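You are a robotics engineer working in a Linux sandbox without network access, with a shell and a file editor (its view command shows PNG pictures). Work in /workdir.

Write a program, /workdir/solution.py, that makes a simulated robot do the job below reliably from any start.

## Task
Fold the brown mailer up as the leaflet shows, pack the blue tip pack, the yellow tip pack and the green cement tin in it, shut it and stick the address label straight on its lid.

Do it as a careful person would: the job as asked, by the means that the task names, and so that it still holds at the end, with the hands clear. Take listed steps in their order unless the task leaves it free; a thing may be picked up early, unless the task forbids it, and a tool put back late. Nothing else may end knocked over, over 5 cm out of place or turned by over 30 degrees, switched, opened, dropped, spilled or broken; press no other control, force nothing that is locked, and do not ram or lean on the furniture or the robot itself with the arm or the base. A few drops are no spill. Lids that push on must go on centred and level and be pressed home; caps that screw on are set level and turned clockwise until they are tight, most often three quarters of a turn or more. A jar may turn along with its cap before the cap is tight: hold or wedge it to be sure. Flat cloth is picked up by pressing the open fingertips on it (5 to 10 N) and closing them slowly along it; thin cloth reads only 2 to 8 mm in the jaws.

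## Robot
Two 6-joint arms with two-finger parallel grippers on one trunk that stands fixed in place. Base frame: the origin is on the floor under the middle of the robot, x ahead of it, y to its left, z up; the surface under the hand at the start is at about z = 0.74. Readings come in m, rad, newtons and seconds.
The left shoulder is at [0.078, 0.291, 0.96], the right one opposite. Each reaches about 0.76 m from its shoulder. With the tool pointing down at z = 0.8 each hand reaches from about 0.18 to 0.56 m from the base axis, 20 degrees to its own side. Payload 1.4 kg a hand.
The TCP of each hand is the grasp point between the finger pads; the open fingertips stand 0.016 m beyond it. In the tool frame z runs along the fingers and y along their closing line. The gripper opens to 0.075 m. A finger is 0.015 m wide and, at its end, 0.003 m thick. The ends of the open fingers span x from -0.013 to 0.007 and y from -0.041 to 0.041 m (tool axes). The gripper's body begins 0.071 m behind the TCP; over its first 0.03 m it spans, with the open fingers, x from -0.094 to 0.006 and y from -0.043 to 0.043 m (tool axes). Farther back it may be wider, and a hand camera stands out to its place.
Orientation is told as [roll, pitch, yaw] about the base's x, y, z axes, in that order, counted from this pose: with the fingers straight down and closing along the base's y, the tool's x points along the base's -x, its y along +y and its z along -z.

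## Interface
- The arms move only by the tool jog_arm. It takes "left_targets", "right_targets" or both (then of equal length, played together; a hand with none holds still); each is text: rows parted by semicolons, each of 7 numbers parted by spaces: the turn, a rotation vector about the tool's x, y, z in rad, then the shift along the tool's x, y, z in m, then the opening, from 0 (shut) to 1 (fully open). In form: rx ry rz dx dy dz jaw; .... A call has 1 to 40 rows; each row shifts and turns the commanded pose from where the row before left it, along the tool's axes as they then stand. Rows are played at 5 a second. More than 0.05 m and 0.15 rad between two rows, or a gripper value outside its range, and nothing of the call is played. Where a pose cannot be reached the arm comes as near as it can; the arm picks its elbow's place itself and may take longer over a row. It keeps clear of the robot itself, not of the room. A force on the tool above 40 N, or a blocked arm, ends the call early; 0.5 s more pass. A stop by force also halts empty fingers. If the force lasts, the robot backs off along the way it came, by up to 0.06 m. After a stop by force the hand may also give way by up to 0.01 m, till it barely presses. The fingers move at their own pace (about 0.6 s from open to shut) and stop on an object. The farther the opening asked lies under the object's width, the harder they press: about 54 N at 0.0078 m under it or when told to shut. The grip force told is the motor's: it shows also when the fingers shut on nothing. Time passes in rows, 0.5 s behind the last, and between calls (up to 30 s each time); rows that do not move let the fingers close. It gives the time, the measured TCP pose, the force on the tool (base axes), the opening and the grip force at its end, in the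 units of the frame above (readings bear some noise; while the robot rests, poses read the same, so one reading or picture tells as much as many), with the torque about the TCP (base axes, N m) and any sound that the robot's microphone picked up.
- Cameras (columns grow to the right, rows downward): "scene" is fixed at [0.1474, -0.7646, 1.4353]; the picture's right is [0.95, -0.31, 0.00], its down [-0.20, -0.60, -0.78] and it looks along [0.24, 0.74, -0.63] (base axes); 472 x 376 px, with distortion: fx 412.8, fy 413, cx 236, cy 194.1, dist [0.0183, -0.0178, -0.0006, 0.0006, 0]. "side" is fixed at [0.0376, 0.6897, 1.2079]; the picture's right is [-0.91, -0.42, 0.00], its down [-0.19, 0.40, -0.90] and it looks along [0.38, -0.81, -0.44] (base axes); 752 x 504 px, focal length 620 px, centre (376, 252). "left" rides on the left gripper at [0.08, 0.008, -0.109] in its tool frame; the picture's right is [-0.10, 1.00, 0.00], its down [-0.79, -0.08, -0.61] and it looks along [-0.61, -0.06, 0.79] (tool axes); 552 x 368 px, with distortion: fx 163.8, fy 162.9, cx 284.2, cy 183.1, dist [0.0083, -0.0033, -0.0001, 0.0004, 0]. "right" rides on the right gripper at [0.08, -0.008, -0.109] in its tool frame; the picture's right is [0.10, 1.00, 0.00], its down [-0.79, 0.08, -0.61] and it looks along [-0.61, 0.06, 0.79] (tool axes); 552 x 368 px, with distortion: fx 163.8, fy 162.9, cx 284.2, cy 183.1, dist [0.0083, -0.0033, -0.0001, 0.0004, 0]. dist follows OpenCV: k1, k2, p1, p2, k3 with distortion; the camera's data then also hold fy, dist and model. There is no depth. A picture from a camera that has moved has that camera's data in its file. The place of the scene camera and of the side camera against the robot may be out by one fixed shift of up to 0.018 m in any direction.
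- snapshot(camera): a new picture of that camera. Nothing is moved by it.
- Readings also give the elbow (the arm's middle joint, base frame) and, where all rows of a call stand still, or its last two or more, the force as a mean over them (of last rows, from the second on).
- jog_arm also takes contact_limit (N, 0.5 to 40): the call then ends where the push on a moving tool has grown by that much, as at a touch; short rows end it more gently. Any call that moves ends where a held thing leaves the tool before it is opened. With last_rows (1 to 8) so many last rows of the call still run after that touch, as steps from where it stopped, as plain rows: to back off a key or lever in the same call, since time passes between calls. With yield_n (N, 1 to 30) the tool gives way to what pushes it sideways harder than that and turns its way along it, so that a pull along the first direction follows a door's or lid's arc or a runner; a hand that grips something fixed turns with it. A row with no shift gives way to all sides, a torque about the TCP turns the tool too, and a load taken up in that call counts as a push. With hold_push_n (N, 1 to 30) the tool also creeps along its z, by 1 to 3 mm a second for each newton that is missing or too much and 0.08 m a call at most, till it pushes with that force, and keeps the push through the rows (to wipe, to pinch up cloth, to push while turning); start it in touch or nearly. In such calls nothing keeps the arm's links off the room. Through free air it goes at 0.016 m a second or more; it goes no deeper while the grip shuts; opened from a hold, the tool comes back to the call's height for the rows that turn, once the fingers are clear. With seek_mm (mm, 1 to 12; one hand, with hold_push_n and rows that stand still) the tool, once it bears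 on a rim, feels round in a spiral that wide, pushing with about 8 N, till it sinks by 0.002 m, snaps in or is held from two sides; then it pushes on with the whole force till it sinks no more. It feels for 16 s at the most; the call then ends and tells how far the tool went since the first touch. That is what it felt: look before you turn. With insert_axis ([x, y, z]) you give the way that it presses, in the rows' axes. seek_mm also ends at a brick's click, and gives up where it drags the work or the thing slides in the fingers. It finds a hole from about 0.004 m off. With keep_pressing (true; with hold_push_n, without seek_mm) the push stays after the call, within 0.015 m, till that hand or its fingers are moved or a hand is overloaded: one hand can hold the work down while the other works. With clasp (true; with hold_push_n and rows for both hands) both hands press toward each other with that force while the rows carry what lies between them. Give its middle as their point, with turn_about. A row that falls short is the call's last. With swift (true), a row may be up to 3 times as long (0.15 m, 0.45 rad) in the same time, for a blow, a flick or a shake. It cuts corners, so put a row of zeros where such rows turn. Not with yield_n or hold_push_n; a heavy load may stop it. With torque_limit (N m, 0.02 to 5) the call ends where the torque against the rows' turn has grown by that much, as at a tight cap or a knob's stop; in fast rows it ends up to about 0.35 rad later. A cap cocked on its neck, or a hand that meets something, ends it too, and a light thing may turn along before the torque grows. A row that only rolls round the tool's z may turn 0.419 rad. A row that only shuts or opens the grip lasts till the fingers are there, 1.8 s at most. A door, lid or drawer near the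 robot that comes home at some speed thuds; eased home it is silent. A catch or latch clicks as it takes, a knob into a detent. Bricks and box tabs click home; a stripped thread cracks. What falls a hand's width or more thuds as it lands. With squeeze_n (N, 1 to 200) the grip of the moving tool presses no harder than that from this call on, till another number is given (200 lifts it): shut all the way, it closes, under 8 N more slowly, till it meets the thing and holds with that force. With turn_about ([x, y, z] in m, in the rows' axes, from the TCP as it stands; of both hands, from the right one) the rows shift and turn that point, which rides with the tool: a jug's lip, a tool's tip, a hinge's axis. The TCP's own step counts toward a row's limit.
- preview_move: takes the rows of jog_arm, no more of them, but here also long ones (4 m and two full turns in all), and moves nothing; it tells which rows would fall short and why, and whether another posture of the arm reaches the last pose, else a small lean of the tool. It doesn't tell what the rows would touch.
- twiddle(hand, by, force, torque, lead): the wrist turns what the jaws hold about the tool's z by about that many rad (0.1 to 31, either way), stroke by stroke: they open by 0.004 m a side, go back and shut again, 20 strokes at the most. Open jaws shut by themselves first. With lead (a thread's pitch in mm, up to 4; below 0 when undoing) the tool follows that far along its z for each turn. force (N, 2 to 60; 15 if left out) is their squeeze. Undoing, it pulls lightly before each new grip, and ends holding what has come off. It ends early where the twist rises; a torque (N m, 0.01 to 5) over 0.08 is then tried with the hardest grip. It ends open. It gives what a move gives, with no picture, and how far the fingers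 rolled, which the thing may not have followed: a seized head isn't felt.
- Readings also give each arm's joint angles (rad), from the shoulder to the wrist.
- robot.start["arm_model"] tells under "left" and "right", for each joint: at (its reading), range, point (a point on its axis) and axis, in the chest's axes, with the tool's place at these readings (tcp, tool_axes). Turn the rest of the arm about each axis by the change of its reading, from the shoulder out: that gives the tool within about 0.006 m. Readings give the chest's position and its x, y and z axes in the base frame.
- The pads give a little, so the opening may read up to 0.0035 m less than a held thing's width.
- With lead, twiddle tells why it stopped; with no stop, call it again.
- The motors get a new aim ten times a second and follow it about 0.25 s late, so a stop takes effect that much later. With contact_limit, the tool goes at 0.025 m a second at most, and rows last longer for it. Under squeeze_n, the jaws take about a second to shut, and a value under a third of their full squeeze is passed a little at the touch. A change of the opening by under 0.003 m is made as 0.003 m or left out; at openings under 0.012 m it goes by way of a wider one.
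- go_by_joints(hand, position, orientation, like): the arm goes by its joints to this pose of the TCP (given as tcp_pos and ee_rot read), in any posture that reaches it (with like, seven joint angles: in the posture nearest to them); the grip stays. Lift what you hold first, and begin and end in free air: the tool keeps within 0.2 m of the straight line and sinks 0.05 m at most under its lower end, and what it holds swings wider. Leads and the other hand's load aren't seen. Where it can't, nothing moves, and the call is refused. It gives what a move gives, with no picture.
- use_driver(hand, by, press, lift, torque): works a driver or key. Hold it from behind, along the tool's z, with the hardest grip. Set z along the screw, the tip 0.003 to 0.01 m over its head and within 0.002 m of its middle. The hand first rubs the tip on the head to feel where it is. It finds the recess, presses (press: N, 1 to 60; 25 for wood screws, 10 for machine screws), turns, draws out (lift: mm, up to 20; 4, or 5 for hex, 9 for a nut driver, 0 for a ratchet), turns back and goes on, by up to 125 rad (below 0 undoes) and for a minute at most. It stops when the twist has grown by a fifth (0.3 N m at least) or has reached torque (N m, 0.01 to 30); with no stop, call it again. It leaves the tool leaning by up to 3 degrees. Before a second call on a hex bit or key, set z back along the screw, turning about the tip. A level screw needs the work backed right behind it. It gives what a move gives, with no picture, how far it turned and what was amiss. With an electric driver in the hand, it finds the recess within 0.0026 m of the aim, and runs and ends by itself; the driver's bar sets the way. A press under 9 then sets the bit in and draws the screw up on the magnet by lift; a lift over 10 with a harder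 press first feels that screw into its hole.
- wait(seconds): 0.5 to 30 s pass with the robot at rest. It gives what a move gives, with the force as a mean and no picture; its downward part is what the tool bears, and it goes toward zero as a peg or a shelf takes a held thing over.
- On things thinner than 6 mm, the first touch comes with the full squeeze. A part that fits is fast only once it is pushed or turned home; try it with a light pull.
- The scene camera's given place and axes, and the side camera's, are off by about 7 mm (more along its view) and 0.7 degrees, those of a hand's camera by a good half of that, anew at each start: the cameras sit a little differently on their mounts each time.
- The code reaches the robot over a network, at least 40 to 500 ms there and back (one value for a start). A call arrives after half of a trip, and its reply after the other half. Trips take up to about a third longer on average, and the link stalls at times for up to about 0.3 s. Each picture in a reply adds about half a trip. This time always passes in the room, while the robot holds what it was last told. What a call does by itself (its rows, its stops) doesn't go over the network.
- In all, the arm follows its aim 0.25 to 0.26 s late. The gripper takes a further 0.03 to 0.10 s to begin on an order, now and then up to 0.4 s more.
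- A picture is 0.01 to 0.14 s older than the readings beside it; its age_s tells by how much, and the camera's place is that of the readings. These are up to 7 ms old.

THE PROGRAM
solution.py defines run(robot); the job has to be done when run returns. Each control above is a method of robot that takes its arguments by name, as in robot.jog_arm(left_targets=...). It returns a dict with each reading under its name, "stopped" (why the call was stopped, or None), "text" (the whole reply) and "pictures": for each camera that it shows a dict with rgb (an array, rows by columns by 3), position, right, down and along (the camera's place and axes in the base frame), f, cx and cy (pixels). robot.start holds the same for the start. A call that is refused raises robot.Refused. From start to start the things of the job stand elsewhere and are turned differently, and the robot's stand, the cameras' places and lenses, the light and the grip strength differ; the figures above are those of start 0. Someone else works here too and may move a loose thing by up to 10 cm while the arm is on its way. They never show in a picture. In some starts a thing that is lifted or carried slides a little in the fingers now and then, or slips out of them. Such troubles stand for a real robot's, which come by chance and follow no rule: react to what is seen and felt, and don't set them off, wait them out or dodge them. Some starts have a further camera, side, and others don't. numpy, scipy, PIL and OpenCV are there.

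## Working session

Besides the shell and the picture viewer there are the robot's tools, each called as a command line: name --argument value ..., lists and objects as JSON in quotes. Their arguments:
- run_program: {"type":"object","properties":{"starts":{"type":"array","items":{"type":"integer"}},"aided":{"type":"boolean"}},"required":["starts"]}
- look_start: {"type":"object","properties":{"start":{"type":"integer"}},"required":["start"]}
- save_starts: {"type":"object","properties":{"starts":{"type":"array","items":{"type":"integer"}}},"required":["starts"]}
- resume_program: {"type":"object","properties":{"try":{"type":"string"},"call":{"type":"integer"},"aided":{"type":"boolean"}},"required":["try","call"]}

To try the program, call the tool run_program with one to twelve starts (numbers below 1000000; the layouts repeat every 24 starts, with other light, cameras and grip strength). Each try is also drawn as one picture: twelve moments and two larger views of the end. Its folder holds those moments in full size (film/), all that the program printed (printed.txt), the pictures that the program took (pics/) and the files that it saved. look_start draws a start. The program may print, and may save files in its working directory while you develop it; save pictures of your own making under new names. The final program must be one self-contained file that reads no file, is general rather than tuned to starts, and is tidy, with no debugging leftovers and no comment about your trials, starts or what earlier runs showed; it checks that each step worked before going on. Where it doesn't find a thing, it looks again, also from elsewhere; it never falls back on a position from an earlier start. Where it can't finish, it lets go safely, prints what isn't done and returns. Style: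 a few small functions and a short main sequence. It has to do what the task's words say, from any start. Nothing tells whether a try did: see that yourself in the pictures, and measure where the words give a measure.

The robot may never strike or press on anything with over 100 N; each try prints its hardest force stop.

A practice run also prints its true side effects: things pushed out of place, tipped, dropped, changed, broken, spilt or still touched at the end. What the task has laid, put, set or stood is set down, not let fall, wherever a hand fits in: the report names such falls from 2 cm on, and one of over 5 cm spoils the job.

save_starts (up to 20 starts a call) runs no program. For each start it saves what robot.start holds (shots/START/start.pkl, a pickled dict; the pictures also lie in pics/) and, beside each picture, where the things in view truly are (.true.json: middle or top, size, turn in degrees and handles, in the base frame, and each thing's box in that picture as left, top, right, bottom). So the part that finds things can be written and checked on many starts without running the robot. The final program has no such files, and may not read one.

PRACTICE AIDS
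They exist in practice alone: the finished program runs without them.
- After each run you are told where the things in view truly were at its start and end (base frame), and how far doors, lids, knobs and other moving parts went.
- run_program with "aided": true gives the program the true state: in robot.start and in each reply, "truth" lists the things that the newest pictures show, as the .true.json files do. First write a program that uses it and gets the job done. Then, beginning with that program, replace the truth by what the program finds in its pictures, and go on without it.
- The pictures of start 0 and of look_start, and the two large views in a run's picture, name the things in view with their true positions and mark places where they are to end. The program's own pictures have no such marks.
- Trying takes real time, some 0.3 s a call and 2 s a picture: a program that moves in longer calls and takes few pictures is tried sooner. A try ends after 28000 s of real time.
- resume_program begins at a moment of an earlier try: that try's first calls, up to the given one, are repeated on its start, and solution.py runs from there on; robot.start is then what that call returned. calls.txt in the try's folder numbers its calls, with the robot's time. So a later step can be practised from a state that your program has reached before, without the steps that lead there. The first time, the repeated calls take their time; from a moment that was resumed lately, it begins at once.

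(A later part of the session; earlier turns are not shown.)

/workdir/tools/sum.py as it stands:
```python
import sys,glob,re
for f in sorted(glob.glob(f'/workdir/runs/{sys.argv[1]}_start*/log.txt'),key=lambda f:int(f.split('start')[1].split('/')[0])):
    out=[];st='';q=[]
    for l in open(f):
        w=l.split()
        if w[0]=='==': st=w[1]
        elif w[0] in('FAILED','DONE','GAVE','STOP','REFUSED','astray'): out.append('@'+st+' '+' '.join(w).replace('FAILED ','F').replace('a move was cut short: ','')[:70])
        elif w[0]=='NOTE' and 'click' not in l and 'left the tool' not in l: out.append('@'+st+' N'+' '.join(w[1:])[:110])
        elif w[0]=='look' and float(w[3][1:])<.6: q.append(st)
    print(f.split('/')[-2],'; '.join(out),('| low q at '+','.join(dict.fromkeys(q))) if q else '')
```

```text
truly, at the end (base frame, m): address label middle [0.408, -0.02, 0.815], turned -89.0 degrees; brown mailer left wall top middle [0.411, 0.098, 0.814], turned to 90.7 degrees (shut 90.0, open 0.0); brown mailer right wall top middle [0.411, -0.092, 0.814], turned to 90.8 degrees (shut 90.0, open 0.0); brown mailer right front ear middle [0.38, -0.092, 0.777], turned to 89.5 degrees (shut 90.0, open 0.0); brown mailer left outer wall middle [0.411, 0.102, 0.778], turned to 89.6 degrees (shut 90.0, open 0.0); brown mailer right outer wall middle [0.411, -0.095, 0.778], turned to 89.6 degrees (shut 90.0, open 0.0); label feeder middle [0.52, -0.337, 0.777], turned -86.0 degrees; brown mailer left inner wall middle [0.411, 0.095, 0.778], turned to 88.7 degrees (shut 90.0, open 0.0); brown mailer right lid wing middle [0.413, -0.084, 0.785], turned to 90.1 degrees (shut 90.0, open 0.0); brown mailer right inner wall middle [0.411, -0.088, 0.778], turned to 88.7 degrees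 (shut 90.0, open 0.0); brown mailer lid middle [0.412, 0.003, 0.812], turned to 91.4 degrees (shut 90.0, open 0.0); brown mailer front wall middle [0.354, 0.003, 0.778], turned to 89.4 degrees (shut 90.0, open 0.0); brown mailer tuck flap middle [0.357, 0.003, 0.777], turned to 88.2 degrees (shut 90.0, open 0.0); white dye bottle middle [0.285, -0.63, 0.782], turned -90.0 degrees; brown mailer back wall middle [0.467, 0.003, 0.778], turned to 91.0 degrees (shut 90.0, open 0.0); dauber brush middle [0.395, -0.63, 0.778], turned 90.0 degrees
truly, parts that move: brown mailer right back ear turns from 90 (shut) to 0 (open) degrees: 0 at the start, 0 to 172 on the way, 89.5 at the end; brown mailer right outer wall turns from 90 (shut) to 0 (open) degrees: -0 at the start, -0 to 90.5 on the way, 89.6 at the end; brown mailer left inner wall turns from 90 (shut) to 0 (open) degrees: 0 at the start, 0 to 135.5 on the way, 88.7 at the end; brown mailer right wall top turns from 90 (shut) to 0 (open) degrees: 0 at the start, -3.3 to 94.3 on the way, 90.8 at the end; brown mailer left wall top turns from 90 (shut) to 0 (open) degrees: 0 at the start, -0.2 to 94.6 on the way, 90.7 at the end; brown mailer left front ear turns from 90 (shut) to 0 (open) degrees: -0 at the start, -7.8 to 156.6 on the way, 89.5 at the end; brown mailer left outer wall turns from 90 (shut) to 0 (open) degrees: -0 at the start, -0 to 90.4 on the way, 89.6 at the end; brown mailer right inner wall turns from 90 (shut) to 0 (open) degrees: 0 at the start, 0 to 138.1 on the way, 88.7 at the end

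start 191: the program ran to its end; ended at 986 s after 636 calls; force stops 0; side effects: none; picture: runs/162_start191/film.png
truly, at the start (base frame, m): brown mailer middle [0.439, -0.051, 0.741], turned -81.0 degrees; blue tip pack middle [0.416, 0.289, 0.749], turned 107.0 degrees; brown mailer inside top [0.443, -0.05, 0.743], turned -81.0 degrees; yellow tip pack middle [0.522, 0.287, 0.749], turned -9.0 degrees; green cement tin middle [0.562, 0.188, 0.748], turned 162.0 degrees; address label middle [0.572, -0.348, 0.815], turned -58.0 degrees; brown mailer front wall middle [0.348, -0.066, 0.741], turned to -0.0 degrees (shut 90.0, open 0.0); brown mailer right front ear middle [0.368, -0.184, 0.741], turned to -0.0 degrees (shut 90.0, open 0.0); brown mailer left inner wall middle [0.405, 0.16, 0.741], turned to 0.0 degrees (shut 90.0, open 0.0); brown mailer right outer wall middle [0.461, -0.184, 0.741], turned to -0.0 degrees (shut 90.0, open 0.0); brown mailer left front ear middle [0.33, 0.053, 0.741], turned to -0.0 degrees (shut 90.0, open 0.0); brown mailer left wall top middle [0.412, 0.122, 0.741], turned to 0.0 degrees (shut 90.0, open 0.0); brown mailer right wall top middle [0.467, -0.224, 0.741], turned to 0.0 degrees (shut 90.0, open 0.0); brown mailer left outer wall middle [0.418, 0.082, 0.741], turned to -0.0 degrees (shut 90.0, open 0.0); brown mailer right inner wall middle [0.473, -0.262, 0.741], turned to 0.0 degrees (shut 90.0, open 0.0); brown mailer back wall middle [0.531, -0.036, 0.741], turned to -0.0 degrees (shut 90.0, open 0.0)
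truly, at the end (base frame, m): brown mailer middle [0.439, -0.002, 0.741], turned -49.0 degrees; address label middle [0.451, -0.022, 0.815], turned -50.0 degrees; brown mailer left wall top middle [0.377, 0.071, 0.814], turned to 91.5 degrees (shut 90.0, open 0.0); brown mailer left outer wall middle [0.375, 0.073, 0.778], turned to 89.6 degrees (shut 90.0, open 0.0); brown mailer left lid wing middle [0.384, 0.066, 0.785], turned to 89.2 degrees (shut 90.0, open 0.0); brown mailer left inner wall middle [0.379, 0.068, 0.778], turned to 87.9 degrees (shut 90.0, open 0.0); brown mailer left front ear middle [0.353, 0.05, 0.777], turned to 89.5 degrees (shut 90.0, open 0.0); brown mailer right front ear middle [0.477, -0.095, 0.777], turned to 89.5 degrees (shut 90.0, open 0.0); brown mailer right wall top middle [0.501, -0.074, 0.814], turned to 91.3 degrees (shut 90.0, open 0.0); brown mailer front wall middle [0.396, -0.039, 0.778], turned to 89.3 degrees (shut 90.0, open 0.0); brown mailer tuck flap middle [0.398, -0.037, 0.777], turned to 88.3 degrees (shut 90.0, open 0.0); white dye bottle middle [0.385, -0.58, 0.782], turned -90.0 degrees; label feeder middle [0.594, -0.334, 0.777], turned -58.0 degrees; brown mailer right lid wing middle [0.497, -0.067, 0.785], turned to 90.1 degrees (shut 90.0, open 0.0); brown mailer right outer wall middle [0.503, -0.077, 0.778], turned to 89.6 degrees (shut 90.0, open 0.0); brown mailer right inner wall middle [0.498, -0.071, 0.778], turned to 88.2 degrees (shut 90.0, open 0.0)
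truly, parts that move: brown mailer front wall turns from 90 (shut) to 0 (open) degrees: -0 at the start, -0 to 137.9 on the way, 89.3 at the end; brown mailer right front ear turns from 90 (shut) to 0 (open) degrees: -0 at the start, -7.6 to 156.7 on the way, 89.5 at the end; brown mailer left inner wall turns from 90 (shut) to 0 (open) degrees: 0 at the start, 0 to 136.8 on the way, 87.9 at the end; brown mailer right outer wall turns from 90 (shut) to 0 (open) degrees: -0 at the start, -0 to 90.5 on the way, 89.6 at the end; brown mailer left front ear turns from 90 (shut) to 0 (open) degrees: -0 at the start, -5.8 to 156.5 on the way, 89.5 at the end; brown mailer left wall top turns from 90 (shut) to 0 (open) degrees: 0 at the start, -1.7 to 94.9 on the way, 91.5 at the end; brown mailer right wall top turns from 90 (shut) to 0 (open) degrees: 0 at the start, -3.8 to 94.9 on the way, 91.3 at the end; brown mailer left outer wall turns from 90 (shut) to 0 (open) degrees: -0 at the start, -0 to 90.5 on the way, 89.6 at the end
```

```bash
cd /workdir && python3 tools/sum.py 162; tail -40 runs/162_start184/log.txt | cut -c1-220; sed -n 95,156p src/k_label.py; cat src/z_main.py
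```

```text
162_start180 @6 F149 the left hand missed its grip; @6 F171 the left hand missed its grip; @8 N279 stopped in row 2 (right hand): the force on the tool passed its limit at 40 N (the readings are from after; @8 F281 stopped in row 2 (right hand): the force on the tool passed its l; @8 N283 stopped in row 5 (right hand): the force on the tool passed its limit at 40 N (the readings are from after; @8 astray 287 r [206 -122 232] d[-2 -7 2] F[0 2 -3] w39.9; @8 astray 335 r [151 89 58] d[2 2 -4] F[0 -1 1] w30.0; @8 N348 stopped in row 1 (right hand): the force on the tool passed its limit at 40 N (the readings are from after; @8 F350 stopped in row 1 (right hand): the force on the tool passed its l; @8 N352 stopped in row 5 (right hand): the force on the tool passed its limit at 40 N (the readings are from after; @8 astray 356 r [213 -119 232] d[-1 -9 2] F[0 3 -3] w39.9; @8 astray 401 r [123 91 77] d[3 4 -3] F[0 -1 1] w30.0; @20 astray 771 l [-2 65 88] d[9 18 -41] F[-8 -5 7] w39.6 | [408 -17 741] -; @22 DONE 1383.2 
162_start181 @12 astray 329 l [-96 90 79] d[-1 -1 0] F[0 0 1] w30.1 | [403 -15 742] -90; @20 astray 598 l [-10 49 126] d[1 4 -3] F[-1 -1 0] w40.3 | [404 -11 741] -; @22 DONE 1141.5 
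162_start182 @18 astray 560 l [-58 22 224] d[-3 -2 -2] F[0 -1 1] w42.1 | [394 -10 742] ; @22 DONE 990.7 
162_start183 @4 N80 stopped in row 7 (right hand): the force on the tool passed its limit at 50 N (the readings are from after ; @4 F82 stopped in row 7 (right hand): the force on the tool passed its li; @9 astray 259 r [260 -6 33] d[0 -6 3] F[0 0 1] w45.1; @12 astray 336 l [-100 94 72] d[-3 -2 -6] F[-1 -1 3] w30.0 | [400 -9 742] ; @16 F483 stopped in row 5 (left hand): the held thing left the tool; the c; @22 astray 673 l [22 1 80] d[2 1 4] F[1 0 -1] w75.1 |; @22 astray 680 l [30 23 210] d[23 8 0] F[-5 -1 2] w75.1 |; @22 DONE 1093.5 
162_start184 @12 astray 341 r [97 59 98] d[0 -1 2] F[0 0 0] w30.0 | [395 64 741] -90 ti; @12 N367 left hand out of reach, approached as far as the arm can: row 14 (row 14: the arm would meet the robot's b; @12 F369 out of reach; @18 astray 571 l [-56 22 217] d[-1 -2 -4] F[0 -1 1] w45.2 | [391 -6 742] -; @22 F648 the lid has sprung open; @22 F663 the lid has sprung open; @22 F678 the lid has sprung open; @22 GAVE UP 
162_start185 @22 DONE 1011.9 
162_start186 @8 astray 227 l [-62 191 50] d[-2 1 2] F[0 -1 0] w29.6; @22 astray 642 l [24 20 223] d[18 5 7] F[-3 -1 0] w74.6 |; @22 DONE 1078.2 
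162_start187 @22 DONE 1053.7 
162_start188 @4 astray 129 l [-32 41 51] d[-2 1 3] F[0 -1 -1] w30.4 | [393 -6 742] -86; @7 astray 182 l [-158 82 32] d[0 -5 2] F[0 0 1] w45.1; @9 astray 253 r [282 -110 229] d[-5 5 -1] F[0 -1 1] w30.0; @22 DONE 1021.3 
162_start189 @12 astray 315 l [-98 85 81] d[-4 -1 3] F[0 0 0] w30.0 | [397 -10 742] -89; @12 N375 stopped in row 4 (left hand): the force on the tool passed its limit at 40 N (the readings are from after ; @18 astray 532 l [-101 -28 139] d[1 1 -1] F[-3 -3 2] w30.0 | [394 -7 742] ; @20 astray 636 l [27 78 124] d[28 12 -6] F[-4 -1 2] w40.3 |; @22 DONE 1312.8 
162_start190 @12 astray 361 r [96 63 97] d[1 3 0] F[0 0 -2] w30.0 | [374 -32 741] -91 t; @20 astray 638 l [4 31 122] d[-1 -1 1] F[0 0 1] w29.8 | [413 3 741] -90 ti; @22 DONE 1007.9 
162_start191 @5 astray 140 l [-29 33 48] d[0 -1 -5] F[-1 0 2] w29.4; @8 astray 201 r [70 37 53] d[-3 -1 1] F[1 0 1] w29.8; @12 astray 315 l [-98 86 79] d[-2 1 0] F[-1 -1 1] w30.2 | [405 -16 741] -9; @20 astray 602 l [18 32 122] d[-2 0 1] F[-1 0 0] w29.6 | [440 -2 741] -49 ; @22 DONE 985.6 
  lift 1 60
== 20 stick_label call 599 t 890.3
  found al 0.99 [392 -274] -78 err [0 0] 0.1
  pair 7 7 0.29 [80 61 81 85] 0.29 [80 61 81 85] [99]
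  lift 1 60
  found al 0.82 [393 -274] -79 err [1 1] -0.4
  snap 607 lifted r [272 -63 98] d[0 1 1] F[0 0 0] w13.2 | [396 -273 828] -78 tilt0
  snap 609 held r [270 -47 97] d[0 5 7] F[1 1 -3] w0.2 | [402 -271 832] -78 tilt0
  snap 611 up r [267 -28 191] d[0 1 0] F[0 0 0] w0.2 | [398 -272 892] -78 tilt66
  look 614 ls q0.99 n212 [395 -8] -86.6  
  pair 4 75 0.77 [7 25 9 133] 0.17 [84 219 2 94] [23]
  look 616 r q0.98 n83 [395 -9] -86.9 err[1 -2] 0.4 
  pair 28 0 0.33 [224 207 123 161] 0.84 [91 88 15 134] [28]
  slip [-0.63 -2.25  0.26] 1775.84423828125
  look 621 l q0.71 n66 [393 -7] -86.5 err[-1 1] 0.7 
  snap 623 laid r [18 -40 90] d[-2 -1 3] F[0 2 -1] w0.2 | [395 -26 825] -86 tilt2
  snap 627 free r [21 -84 84] d[0 -1 -1] F[0 0 0] w12.4 | [391 -26 815] -86 tilt2
== 21 press_label call 632 t 943.7
  look 636 ls q0.74 n141 [395 -7] -86.1 err[0 1] 1.1 
== 22 inspect call 639 t 959.1
  pair 1 0 0.44 [93 125 17 159] 0.43 [241 123 179 159] [266]
  look 641 l q0.86 n122 [394 -7] -86.3 err[0 0] 0.9 
  look 646 ls q0.83 n217 [394 -7] -86.7 err[0 0] 0.6 
  ajar [np.float32(1.2), np.float32(0.0)]
  FAILED 648 the lid has sprung open
  look 651 lrs q0.79 n412 [394 -8] -86.7 err[0 0] 0.6 
  look 654 lrs q0.79 n412 [394 -8] -86.7 err[0 0] 0.5 
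  pair 1 0 0.44 [93 125 18 159] 0.43 [241 123 178 159] [264]
  look 656 l q0.84 n124 [393 -8] -86.7  
  look 661 ls q0.83 n215 [395 -8] -86.6  
  ajar [np.float32(1.6), np.float32(0.0)]
  FAILED 663 the lid has sprung open
  look 666 lrs q0.80 n413 [395 -7] -86.7  
  look 669 lrs q0.79 n413 [395 -7] -86.6  
  pair 1 0 0.44 [93 125 18 159] 0.43 [241 123 178 159] [263]
  look 671 l q0.86 n123 [393 -8] -86.6  
  look 676 ls q0.83 n217 [395 -8] -86.6  
  ajar [np.float32(1.7), np.float32(0.0)]
  FAILED 678 the lid has sprung open
GAVE UP
        fits = []
        for slip in [0, -.004, -12], [0, -.004, 0], [0, -.004, 12]:
            for width in .005, .0025, .0015:
                slip, score = matched(LABEL, views, partial(hanging, hand), slip, [1, 1, 600], width)
            fits.append((score - 15 * abs(slip[2]), slip))
        score, slip = max(fits, key=lambda fit: fit[0])
        self.trace('slip', slip * [1e3, 1e3, 1], score)
        return slip

    def stick_label(self):
        """Lays the label on the lid, pins it there with the other hand and draws the fingers off it."""
        if not self.carries('right'):
            self.take_label()
        self.look('left', *self.fixed)
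        spots = [(aside * 4, (LABEL_AT - aside, v)) for aside, v in product((0, .015), (.032, .044))]
        pitches, stands = (22, 26, 30, 35, 40, 45), self.stands('left', spots, height=LID)
        pins = [(cost, [aim.but(force=-14 * Z)] * 2 + [aim.by(Z * .07 - U * .12, force=NONE)]) for cost, (aim,) in stands]
        ways = [partial(laid, self.flip, pitch) for pitch in pitches]
        options = [(pitch / 100, [at(0), at(0).by(-V * .04), at(40)]) for pitch, at in zip(pitches, ways)]
        choice, pin = self.pair(self.rank('right', options, [{}], ['lid', 'front', 'tuck']), self.rank('left', pins, [{}], ['lid'], keep=100))
        self.approach('right', ways[choice](40).by(Z * .03))
        at = partial(ways[choice], slip=self.label_slip())
        self.approach('left', pins[pin][1][2])
        self.unload('right')
        with suppress(Failed):
            self.move(right=[at(a) for a in steps(40, -1, 5)], step=.005)
            self.trace('snap', 'laid')
            self.touch_down('left', pins[pin][1][0], look=False)
            free = at(-1).on(TIP, -np.sign(at(0).R[2, 1])).but(jaw=.012)
            self.move(right=[free, free, free.by(-V * .045)], step=.004)
            self.trace('snap', 'free')
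            self.move(right=free.by(-V * .045 + Z * .05))
        self.back_off()

    def press_label(self):
        """Presses the label on, row by row, with both fingertips well within the lid."""
        R = leaning(25, -25 if self.flip > 0 else -45)
        rows = [Aim([LABEL_AT, v * (.044 - .02 * abs(R[1, 1])), LID], R, .04, -7 * Z, HEEL) for v in np.linspace(1.1, -1, 7)]
        self.approach('left', rows[0].by(Z * .03))
        self.move(left=[aim for row in rows for aim in (row.by(Z * .004, force=NONE), row.but(force=NONE), row, row,
                                                        row.by(Z * .007, force=NONE))], push=4)
        self.move(left=self.aim('left').by(Z * .04))

    def inspect(self):
        """Presses the lid home once more, and sees that it stays down and that the label is on it and straight."""
        def outline(place):
            return [Block(Z * LID, 0, SIZES[LABEL]).moved(*place).corners() @ R.T + t]
        self.press_home()
        self.park('left')
        self.look('left', *self.fixed)
        views = [self.view(name) for name in ('left', *self.fixed)]
        self.trace('ajar', [round(self.overlap([view], lid=81, tuck=98) - self.overlap([view]), 1) for view in views])
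        if self.overlap(views, lid=81, tuck=98) > self.overlap(views) + 1:
            raise Failed('the lid has sprung open')
        self.watch('left', np.array([LABEL_AT, 0, LID]), Z)
        self.look('left', *self.fixed)
        views, (R, t), place = [self.view('left')], self.pose, [LABEL_AT, 0, 0]
        for width in .006, .003, .0015:
            place, score = matched(LABEL, views, outline, place, [1, 1, 1000], width)
        self.trace('label', np.round(place * [1e3, 1e3, 1], 1), score)
        if score < 100 or abs(place[2]) > 6:
            raise Failed('the label is not straight on the lid')


# ---------------------------------------------------------------- the job

def fold_up(bot):
    bot.persist(bot.calibrate)
    bot.persist(bot.survey)
    bot.persist(bot.lay_out)
    bot.persist(bot.stand_front, 'front', 'right front ear', tries=9)
    for hand in 'right', 'left':
        bot.persist(partial(bot.turn_front_ear, hand), hand + ' front ear')
    for hand in 'left', 'right':
        bot.persist(partial(bot.stand_back_ear, hand), hand + ' back ear')
    for hand in 'right', 'left':
        bot.persist(partial(bot.start_side, hand), hand + ' outer', hand + ' inner')
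    bot.persist(partial(bot.lay_out, 8))
    bot.persist(bot.close_first_side, 'back', 'front', *flap('left outer'))
    bot.persist(bot.close_last_side, *flap('right outer'))


def shut(bot):
    bot.persist(bot.bend_right_wing, 'right wing')
    bot.persist(bot.shut_lid, 'lid', 'tuck', 'left wing')


def label(bot):
    bot.persist(bot.present_lid)
    bot.persist(bot.stick_label)
    bot.persist(bot.press_label)
    bot.persist(bot.inspect, tries=3)


def run(robot):
    bot = Labeller(robot)
    job = [('fold the mailer', fold_up), ('pack it', Packer.pack_all), ('shut it', shut), ('label it', label)]
    try:
        while job:
            job[0][1](bot)
            job.pop(0)
    except (Failed, robot.Refused) as trouble:
        print(f'Not done, as {trouble}:', ', '.join(name for name, _ in job))
    bot.put_back()
```

```bash
cd /workdir && python3 tools/endpics.py 162; cat src/j_shut.py; sed -n 130,200p src/e_watch.py
```

```text
# ---------------------------------------------------------------- shutting

TUCKED = 125    # Bent any farther, the tuck flap no longer springs against the front wall hard enough to keep the lid down.


class Shutter(Packer):
    def hold_tuck(self, hand):
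        """Pinches the tuck flap from the side and presses the mailer down by it. Gives the aims that turn the flap, and how far."""
        def at(slant, a):
            aim = pinch_on('tuck', (s * .057, .272), -s * U, -s, s * slant, {**self.angles, 'tuck': a})
            return aim.on(TIP - .018 * aim.R.T @ crease('tuck', self.angles, a)[2]).but(force=V * a / 60 - 8 * Z)
        s, start = SIDES[hand], self.angles['tuck']
        beside, ways = s * .05 * U, list(product(range(20, 71, 10), (84, 76, 68) if hand == 'right' else [start]))
        options = [(abs(slant - 45) / 300 - end / 25, [at(slant, start).by(beside)] + [at(slant, a) for a in np.linspace(start, end, 4)])
                   for slant, end in ways]
        slant, end = ways[self.pick(hand, options, [{'tuck': a} for a in (start, *np.linspace(start, ways[0][1], 4))], ['tuck'])]
        self.pinch(hand, at(slant, start), way=beside)
        self.move(**{hand: at(slant, start)})
        return [at(slant, a) for a in steps(start, end, 8)], end

    def bend_wing(self, hand, angle=165):
        """Sweeps a wing forward and over, so that it stays square to the lid."""
        def at(pad, a):
            return pad(a, np.interp(a, [0, 60], [60, 38]), .015)
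        name = hand + ' wing'
        start, (out, up) = self.angles[name], crease(name, self.angles, 0)[2:]
        pads, marks = pads_along(name, self.angles, [(0, SIDES[hand] * -.008)]), np.linspace(start, angle, 6)
        at = partial(at, pads[self.pick(hand, [(cost, [at(pad, a) for a in marks]) for cost, pad in pads],
                                        [{name: a} for a in marks], [name, 'lid'])][1])
        behind = at(start).by(-crease(name, self.angles)[3] * .008)
        self.approach(hand, behind.by(out * .045))
        self.move(**{hand: [behind, at(start)]}, step=.012)
        self.follow(hand, at, steps(start, angle, 22), 12)
        self.trace('over', hand)
        self.move(**{hand: [at(a) for a in steps(angle, 85, 10)] + [at(85).by(out * .008 + up * .04)]})
        self.check(name, 86, 70)

    def bend_right_wing(self):
        self.home = MIDWAY
        self.settle(.01)
        self.park('right')
        self.look('left', 'scene', spans={'lid': (-5, 20)})
        if self.angles['right wing'] < 70:
            self.hold_tuck('left')
            self.bend_wing('right')
            self.let_go('left')

    def turn_tuck(self):
        """The right hand holds the tuck flap while the left wing is bent, then turns it forward and keeps it so."""
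        way, angle = self.hold_tuck('right')
        if self.angles['left wing'] < 70:
            self.bend_wing('left')
        self.move(right=way)
        self.trace('turned', 'right')
        self.angles['lid'] += 3
        self.check('tuck', angle - 3, 56, lid=(-5, 25))

    def corner(self, lid, tuck):
        """Where the near fingertip bears on the tuck flap, the lid's front corner, and where the far tip bears on the lid."""
        crest, _, way, inside = crease('tuck', {**self.angles, 'lid': lid}, tuck)
        along, under = crease('lid', self.angles, lid)[2:]
        return crest + way * .035 - inside * CARD / 2, crest - under * CARD / 2, crest - along * .027 - under * CARD / 2

    def forked(self, u, swing, lid, tuck, play=.008):
        """The near fingertip on the tuck flap, and the far finger behind the lid."""
        near, *behind = self.corner(lid, tuck)
        R = turn(U, max(lid, 22)) @ turn(V, swing) @ axes(-Z, U * np.sign(u))
        far = np.sign(R[1, 1])
        span = ((behind - near) @ R[:, 1] * far).max() + play
        return Aim(near + u * U, R, span, -Z * np.interp(tuck, [50, 100], [0, 5]), finger=-far)

    def shut_lid(self):
        """Shuts the lid, or presses it home if its flap is already tucked in, and sees that it stays so."""
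        self.settle()
        self.park('right')
        if self.angles['lid'] < 60:
            self.tuck_in()
        else:
            self.press_home()
        self.leave('left')
        self.locked.pop('lid', None)
        self.angles.update(lid=90, tuck=89)
        self.look('left', *self.fixed, spans={'lid': (30, 75)})
        if self.angles['lid'] < 76:
            raise Failed('the lid has not stayed shut')
        self.locked.update(dict.fromkeys(flap('lid'), 90))
        self.angles.update(self.locked)

    def press_home(self):
        stands = self.stands('left', [(0, (-.045, -.02))], height=LID)
        self.touch_down('left', stands[self.pick('left', stands, [{'lid': 90}], ['lid'])][1][0].but(force=-15 * Z), push=3)

    def tuck_in(self):
        """Folds the tuck flap in between two fingers, and swings the lid down until the flap is behind the front wall."""
        if self.angles['tuck'] < 56:
            self.turn_tuck()
        lid, tuck = self.angles['lid'], self.angles['tuck']
        leant, held = max(lid, 4), max(lid, 22)
        marks = [(lid, tuck), (leant, 90), (leant, 112), (held, TUCKED, 0), (68, TUCKED, 0)]
        ways = list(product((-.02, -.04, -.055), (0, -12, -24, -36)))
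        options = [(abs(swing) / 200, [self.forked(u, swing, *m) for m in marks]) for u, swing in ways]
        aside = self.aim('right').by(U * .15 * self.goal['right'].force.any())
        way = ways[self.pick('left', options, [{'lid': m[0], 'tuck': m[1]} for m in marks], ['lid', 'tuck'], aside)]
        at = partial(self.forked, *way)
        self.approach('left', at(lid, tuck, .014).by(turn(U, lid) @ [0, .004, .03]))
        self.move(left=[at(lid, tuck, .014).by(Z * .006, force=NONE), at(lid, tuck, .012).but(force=-2 * Z)], step=.008)
        self.trace('landed', 'left')
        if self.goal['right'].force.any():
            self.let_go('right', .014, .08)
            self.park('right')
        self.follow('left', partial(at, leant), steps(tuck, 112, 22))
        self.move(left=[at(max(lid, 12), 118, .004), at(held, TUCKED, 0)], step=.01, squeeze=200)
        self.angles.update(lid=held, tuck=TUCKED)
        self.trace('sandwich', 'left')
        hinge, grip = crease('lid', self.angles)[0], self.felt('left')
        self.move(left=[grip.turned(hinge, U, a - held).but(force=-Z * np.interp(a, [26, 45], [6, 3])) for a in steps(held, 68, 6)], step=.01)
        self.trace('swung', 'left')
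        self.press_lid(way[0], turn(U, -22) @ at(0, 0).R)

    def press_lid(self, u, upright):
        """Lets the tuck flap spring against the front wall, and pushes the lid home with the far finger."""
        def at(lid, tilt, jaw, force=4):
            return Aim(self.corner(lid, 0)[2] + u * U, turn(U, tilt) @ upright, jaw, -force * Z, finger=np.sign(upright[1, 1]))

        def easing(tuck):
            near, _, far = self.corner(68, tuck)
            return at(68, deg(np.arctan2((far - near)[2], (far - near)[1])), norm(far - near) if tuck > 120 else .036)
        self.move(left=[easing(a) for a in (TUCKED, 110)] + [at(68, 14, .038)], step=.01)
        self.trace('upright', 'left')
        self.move(left=at(68, 14, .07))
        self.trace('opened', 'left')
        self.move(left=[at(a, 14, .07, 5) for a in steps(68, 90, 4)], step=.004)
        self.move(left=[at(90, 14, .07, 15)] * 2, push=3)
        self.trace('closed', 'left')
            self.angles[name] = (expected, *marks)[np.argmax(scores)]

    def search(self, views, spins=(-20, 0, 20)):
        """Finds the mailer anew, around the place where it was thought to be."""
        seeds = self.state[POSE] + list(product((-.07, 0, .07), (-.07, 0, .07), spins))
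        seeds = sorted(seeds, key=partial(self.overlap, views))[-len(spins):]
        place = max((climb(partial(self.overlap, views), seed, [.03, .03, 10], 4) for seed in seeds), key=lambda found: found[1])[0]
        self.state[POSE] = place
        self.unsettle(.006, 2)

    def look(self, *names, spans=None):
        """Brings the estimate up to date with new pictures; if they do not fit, with all fixed cameras and then by a search.
        Gives how far the mailer was from its expected place."""
        prior, found = deepcopy((self.state, self.cov, self.angles)), []
        for effort in range(3):
            self.state[:], self.cov, self.angles = deepcopy(prior)
            if effort < 2:
                views = [self.view(name) for name in dict.fromkeys([*names, *self.fixed * effort])]
            else:
                self.search(views)
            self.scan(views, spans or {})
            self.unsettle(.004, 1.5, **dict.fromkeys(spans or {}, 5))
            found.append((self.refine(views), deepcopy((self.state, self.cov, self.angles))))
            if found[-1][0] > .65:
                break
        met, estimate = max(found, key=lambda fit: fit[0])
        self.state[:], self.cov, self.angles = estimate if met > .4 else prior
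        if met < .7:
            self.state[:POSE.start], self.cov = prior[0][:POSE.start], prior[1]
        self.trace('look', views, met)
        if met <= .4:
            raise Failed('the mailer is not to be made out')
        return separation(self.state[POSE], prior[0][POSE])

    def spot(self, name, views, within=1.):
        """A thing's rough place, from the pictures laid out on a level plane through it; None if it does not show.
        The smaller within is, the more closely it has to be at its last known place."""
        thing, cell = Block(Z * (TABLE + (FEEDER[2] if name == LABEL else SIZES[name][2] * .7)), 0, (*SIZES[name][:2], 1)), .003
        xs, ys = np.arange(.1 if name == LABEL else self.edge - .01, .9, cell), np.arange(*(-.65, -.05) if name == LABEL else (-.25, .6), cell)
        ground = xs[:, None, None] * U + ys[:, None] * V + thing.centre
        layers = np.array([sample(view.strength(name), view.project(ground)) for view in views])
        seen = np.isfinite(layers).sum(0)
        plan = np.nansum(layers, 0) / np.maximum(seen, 1)
        plan = np.where(seen > 0, plan, np.median(plan[seen > 0]) if seen.any() else 0).astype(np.float32)
        patch = np.arange(-35, 36)[:, None, None] * cell * U + np.arange(-35, 36)[:, None] * cell * V + thing.centre
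        found, odds = [], 0
        if name in self.things:
            away = norm((ground - self.things[name].centre)[..., :2], axis=-1)
            odds = .08 * np.exp(-(away / .015) ** 2) - .25 * (away / within) ** 2
        for yaw in range(-140, -39, 5) if name == LABEL else [0] if name == TIN else range(0, 180, 10):
            gap = thing._replace(yaw=yaw).gaps(patch)
            rim, rest = abs(gap + .002) < .005, ((gap > .012) & (gap < .022)) | ((gap < -.014) & (name != TIN))
            if name == LABEL:
                rim, rest = gap < 0, (gap > .003) & (feeder_under(thing._replace(yaw=yaw)).gaps(patch - Z * .03) < 0)
            scores = cv2.filter2D(plan, -1, (rim / rim.sum() - rest / rest.sum()).astype(np.float32)) + odds
            i, j = np.unravel_index(scores.argmax(), scores.shape)
            found.append((scores[i, j], xs[i], ys[j], yaw))
        score, *place = max(found)
        self.trace('spot', name, score)
        return place if score > (.35 if name == LABEL else .15) else None

    def find(self, name, views, near=None):
        """Finds a thing in the pictures; a view from near by has the last word on its place."""
        place = self.spot(name, views, .15) or name != LABEL and self.spot(name, views)
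        if not place:
            raise Failed(f'the {name} is not to be seen')
        thing = Block(Z * (TABLE + (FEEDER[2] if name == LABEL else SIZES[name][2] / 2)), 0, SIZES[name])
        for width, chosen in (.005, views), (.0025, views), (.0015, [near] if near else views):
            place = matched(name, chosen, lambda p: [thing.moved(*p).corners()], place, [1, 1, 1000 * (name != TIN)], width)[0]
        self.things[name] = thing.moved(*place)
        self.trace('found', name)
```

View /workdir/v/ends.png

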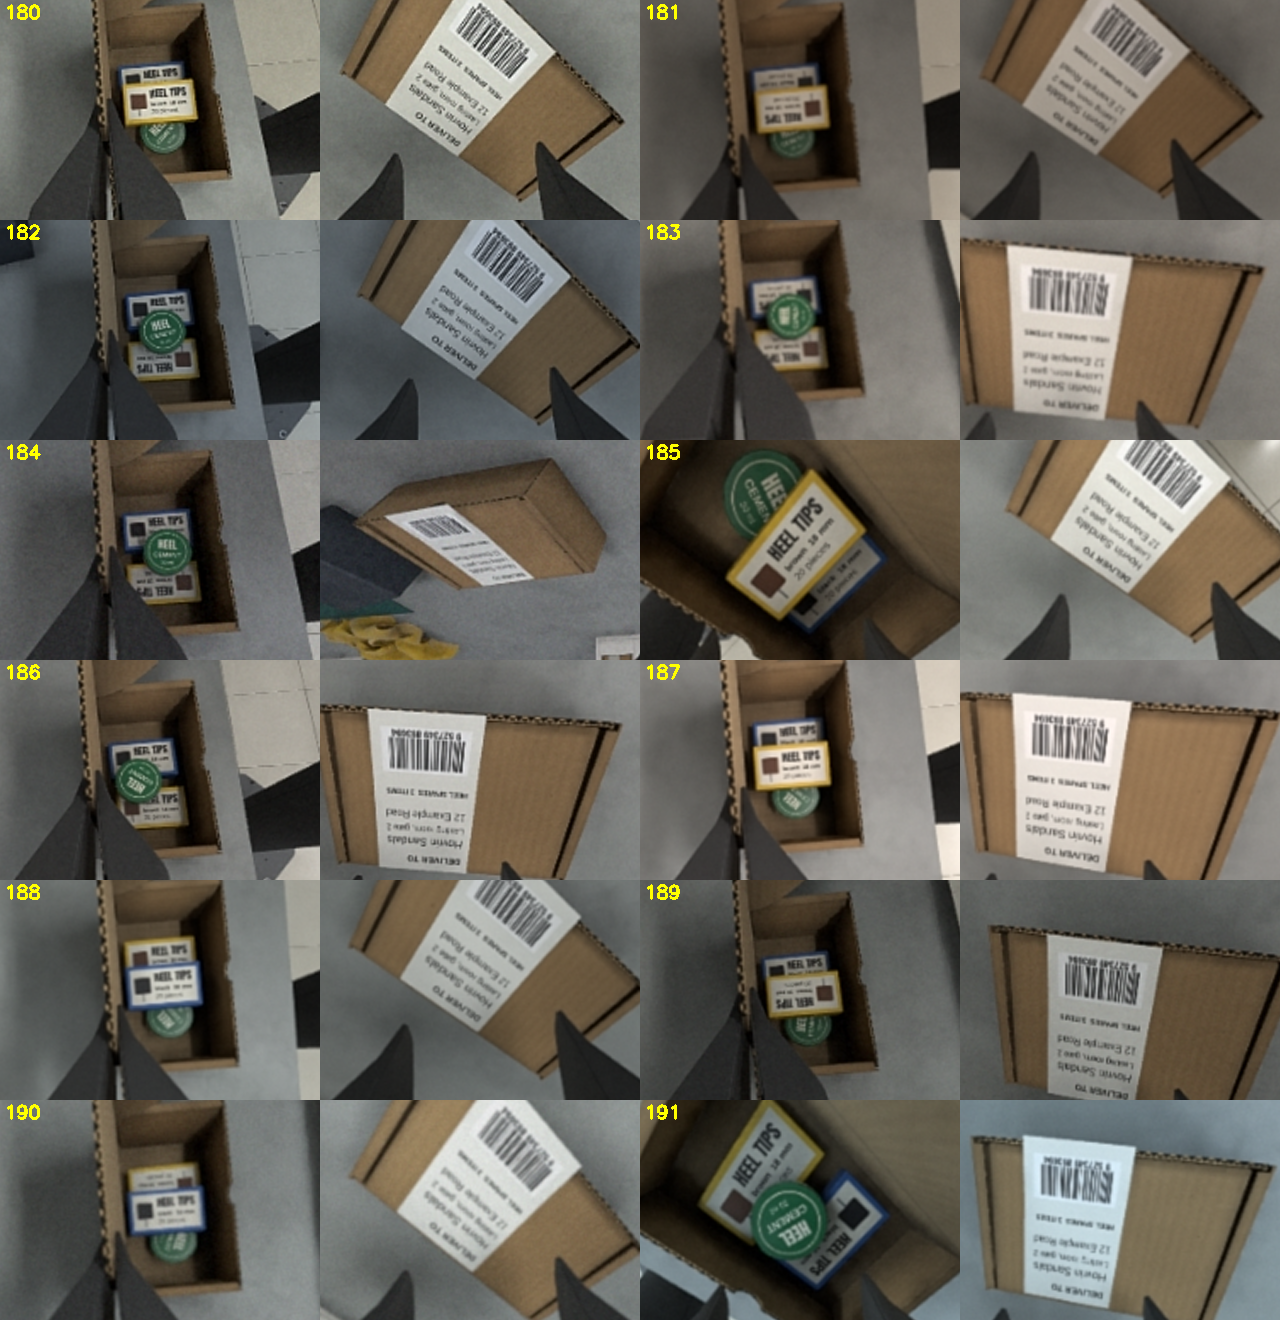

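```bash
cd /workdir && cat tools/endpics.py; cat tools/rv.py; grep -h ajar runs/162_start*/log.txt runs/157_start*/log.txt runs/152_start*/log.txt | sed 's/np.float32//g'; grep -n "def overlap" -A22 src/e_watch.py; grep -h "  label" runs/162_start*/log.txt
```

```text
"""endpics.py RUN : last look into the open mailer and last look at the lid, per start (final-form runs)."""
import sys,glob,json,numpy as np,cv2
run=sys.argv[1]; tiles=[]
for d in sorted(glob.glob(f'runs/{run}_start*'),key=lambda s:int(s.split('start')[1])):
    fs=sorted(glob.glob(d+'/pics/*_left.png'),key=lambda f:int(f.split('/')[-1].split('_')[0]))
    def crop(f,p,half=60):
        j=json.load(open(f[:-4]+'.json')); im=cv2.imread(f)
        R=np.c_[j['right'],j['down'],j['along']]; s=(np.array(p)-j['position'])@R
        x,y=s[0]/s[2]*j['f']+j['cx'],s[1]/s[2]*j['f']+j['cy']
        return cv2.warpAffine(im,np.array([[1.7,0,160-1.7*x],[0,1.7,110-1.7*y]]),(320,220),flags=cv2.INTER_CUBIC)
    best=None
    for f in fs:
        j=json.load(open(f[:-4]+'.json')); pos=np.array(j['position'])
        if abs(pos[0]-.38)<.09 and abs(pos[1])<.1 and pos[2]>.9:
            im=crop(f,[.4,-.005,.77]).astype(float)[50:170,80:240]
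            b,g,r=im[...,0],im[...,1],im[...,2]
            k=min(((g>r*1.3)&(g>b*1.1)&(g>40)).sum(),((b>r*1.5)&(b>g*1.1)&(b>50)).sum()*3,((g>b*1.7)&(r>b*1.9)&(g>.75*r)&(g>70)).sum()*3)
            if best is None or k>best[0]: best=k,f
    a=crop(best[1],[.4,-.005,.77]); b=crop(fs[-1],[.415,-.015,.815])
    cv2.putText(a,d.split('start')[1],(4,18),0,.6,(0,255,255),2)
    tiles+=[a,b]
while len(tiles)%4: tiles.append(tiles[0]*0)
cv2.imwrite('v/ends.png',np.vstack([np.hstack(tiles[i:i+4]) for i in range(0,len(tiles),4)]))
import sys,pickle,glob,json,time,os,io
for f in sorted(glob.glob('/workdir/src/[a-z]_*.py'))+['/workdir/tools/dev.py']: exec(compile(open(f).read(),f,'exec'))
src=open('/workdir/tools/load.py').read(); exec(src[src.index('def draw'):])
LOG[0]=sys.stdout
class Replay:
    Refused=KeyError
    def __init__(s,run,st,n): s.dir=f'/workdir/runs/{run}_start{st}/views/'; s.n=n-1; s.truth=s.old={}
    def snapshot(s,camera):
        while True:
            s.n+=1; cam,r,d=pickle.load(open(s.dir+'%03d.pkl'%s.n,'rb'))
            if cam==camera: break
        p=r['pictures'][cam]; s.truth.update({t['name']:t for t in r.get('truth',[])}); return {'pictures':{cam:{**p,'rgb':cv2.imdecode(p['rgb'],1)}}}
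def at(run,st,n):
    cam,r,d=pickle.load(open(f'/workdir/runs/{run}_start{st}/views/{n:03d}.pkl','rb'))
    class R: start={**r,'arm_model':d['am'],'pictures':dict.fromkeys(d['fixed']),'chest position':d['chest']}; Refused=KeyError
    R.go_by_joints=lambda **k:{**r,'t':0}; Dev.anchor=lambda s,h:(s.command.update({h:s.measured(h)}),s.wanted.update({h:s.joints(h)})); b=Dev(R); b.restore(d); b.robot=Replay(run,st,n); b.last=r; return b
  ajar [(-5.0), (0.0)]
  ajar [(-7.0), (0.0)]
  ajar [(-6.8), (0.0)]
  ajar [(-4.5), (0.0)]
  ajar [(1.2), (0.0)]
  ajar [(1.6), (0.0)]
  ajar [(1.7), (0.0)]
  ajar [(-6.8), (0.0)]
  ajar [(-7.0), (0.0)]
  ajar [(-6.0), (0.0)]
  ajar [(-8.0), (0.0)]
  ajar [(-4.1), (-12.0)]
  ajar [(-7.0), (0.0)]
  ajar [(-6.0), (-1.0)]
  ajar [(-6.0), (-0.4), (-6.0)]
  ajar [(-6.2), (0.0), (-4.7)]
  ajar [(-7.0), (-26.0), (-11.6)]
  ajar [(-6.8), (0.0), (-19.8)]
  ajar [(-7.0), (0.0), (0.0)]
  ajar [(-4.0), (0.0), (-1.9)]
  ajar [(-4.0), (0.0), (-0.9)]
  ajar [(-6.0), (0.0), (-5.4)]
  ajar [(-8.0), (0.0), (-10.0)]
  ajar [(-5.0), (-1.9), (-1.9)]
  ajar [(-6.0), (0.0), (-6.0)]
  ajar [(-5.0), (-6.4), (-5.6)]
  ajar [(-5.9), (-2.0), (-2.1)]
  ajar [(-5.7), (0.0), (-3.0)]
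  ajar [(-8.7), (0.0), (-5.0)]
  ajar [(-5.5), (0.0), (-40.3)]
  ajar [(-4.7), (-3.0), (-1.0)]
  ajar [(-4.0), (-3.0), (1.0)]
  ajar [(-3.6), (-3.0), (2.0)]
  ajar [(-5.0), (0.0), (-27.2)]
  ajar [(-5.2), (0.0), (-7.4)]
  ajar [(-6.7), (-7.3), (-5.0)]
  ajar [(-5.3), (-26.0), (1.0)]
  ajar [(-4.9), (0.0), (-7.1)]
  ajar [(-6.0), (-17.6), (-2.0)]
109:    def overlap(self, views, place=None, **angles):
110-        solid = Solid(self.pose if place is None else placed(*place), {**self.angles, **angles})
111-        return sum(view.overlap(solid) for view in views)
112-
113-    def sight_fingers(self, views):
114-        """Places a hand's camera against its own open fingers, as these pictures show them."""
115-        view = views[0]
116-        tcp, T = view.arm.true(view.q)[:2]
117-        H = np.zeros((3, len(self.state)))
118-        H[:, SLOTS[view.name]][:, 12:] = -np.c_[np.eye(3), np.cross(np.eye(3), (tcp - view.position) @ T).T]
119-        gain = self.cov @ H.T @ np.linalg.inv(H @ self.cov @ H.T + np.eye(3) * .0006 ** 2)
120-        self.state += gain @ np.median([view.finger_shift() for view in views], 0)
121-        self.cov -= gain @ H @ self.cov
122-        for view in views:
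123-            view.locate()
124-
125-    def scan(self, views, spans):
126-        """Sets each of some creases to the angle within its span that suits the pictures best."""
127-        for name, span in spans.items():
128-            marks, expected = steps(*span, 5), self.angles[name]
129-            scores = [self.overlap(views, **{name: a}) - 2 * np.sqrt(abs(a - expected)) for a in (expected, *marks)]
130-            self.angles[name] = (expected, *marks)[np.argmax(scores)]
131-
  label [21.5 -1.3  0.4] 3018.477
  label [23.  -1.3 -0.4] 2399.5474
  label [22.4  0.2  0.2] 3003.4949
  label [19.1 -0.2 -0.2] 2471.0127
  label [24.1 -3.   0.2] 2532.9805
  label [23.4 -1.1  0. ] 2864.222
  label [21.3 -2.4 -0.8] 2442.2534
  label [20.  -2.8  0.2] 2546.1758
  label [19.2  1.3 -0.6] 2922.086
  label [23.2 -2.4  0.8] 2223.601
  label [22.2 -3.8 -0.4] 2165.96
```

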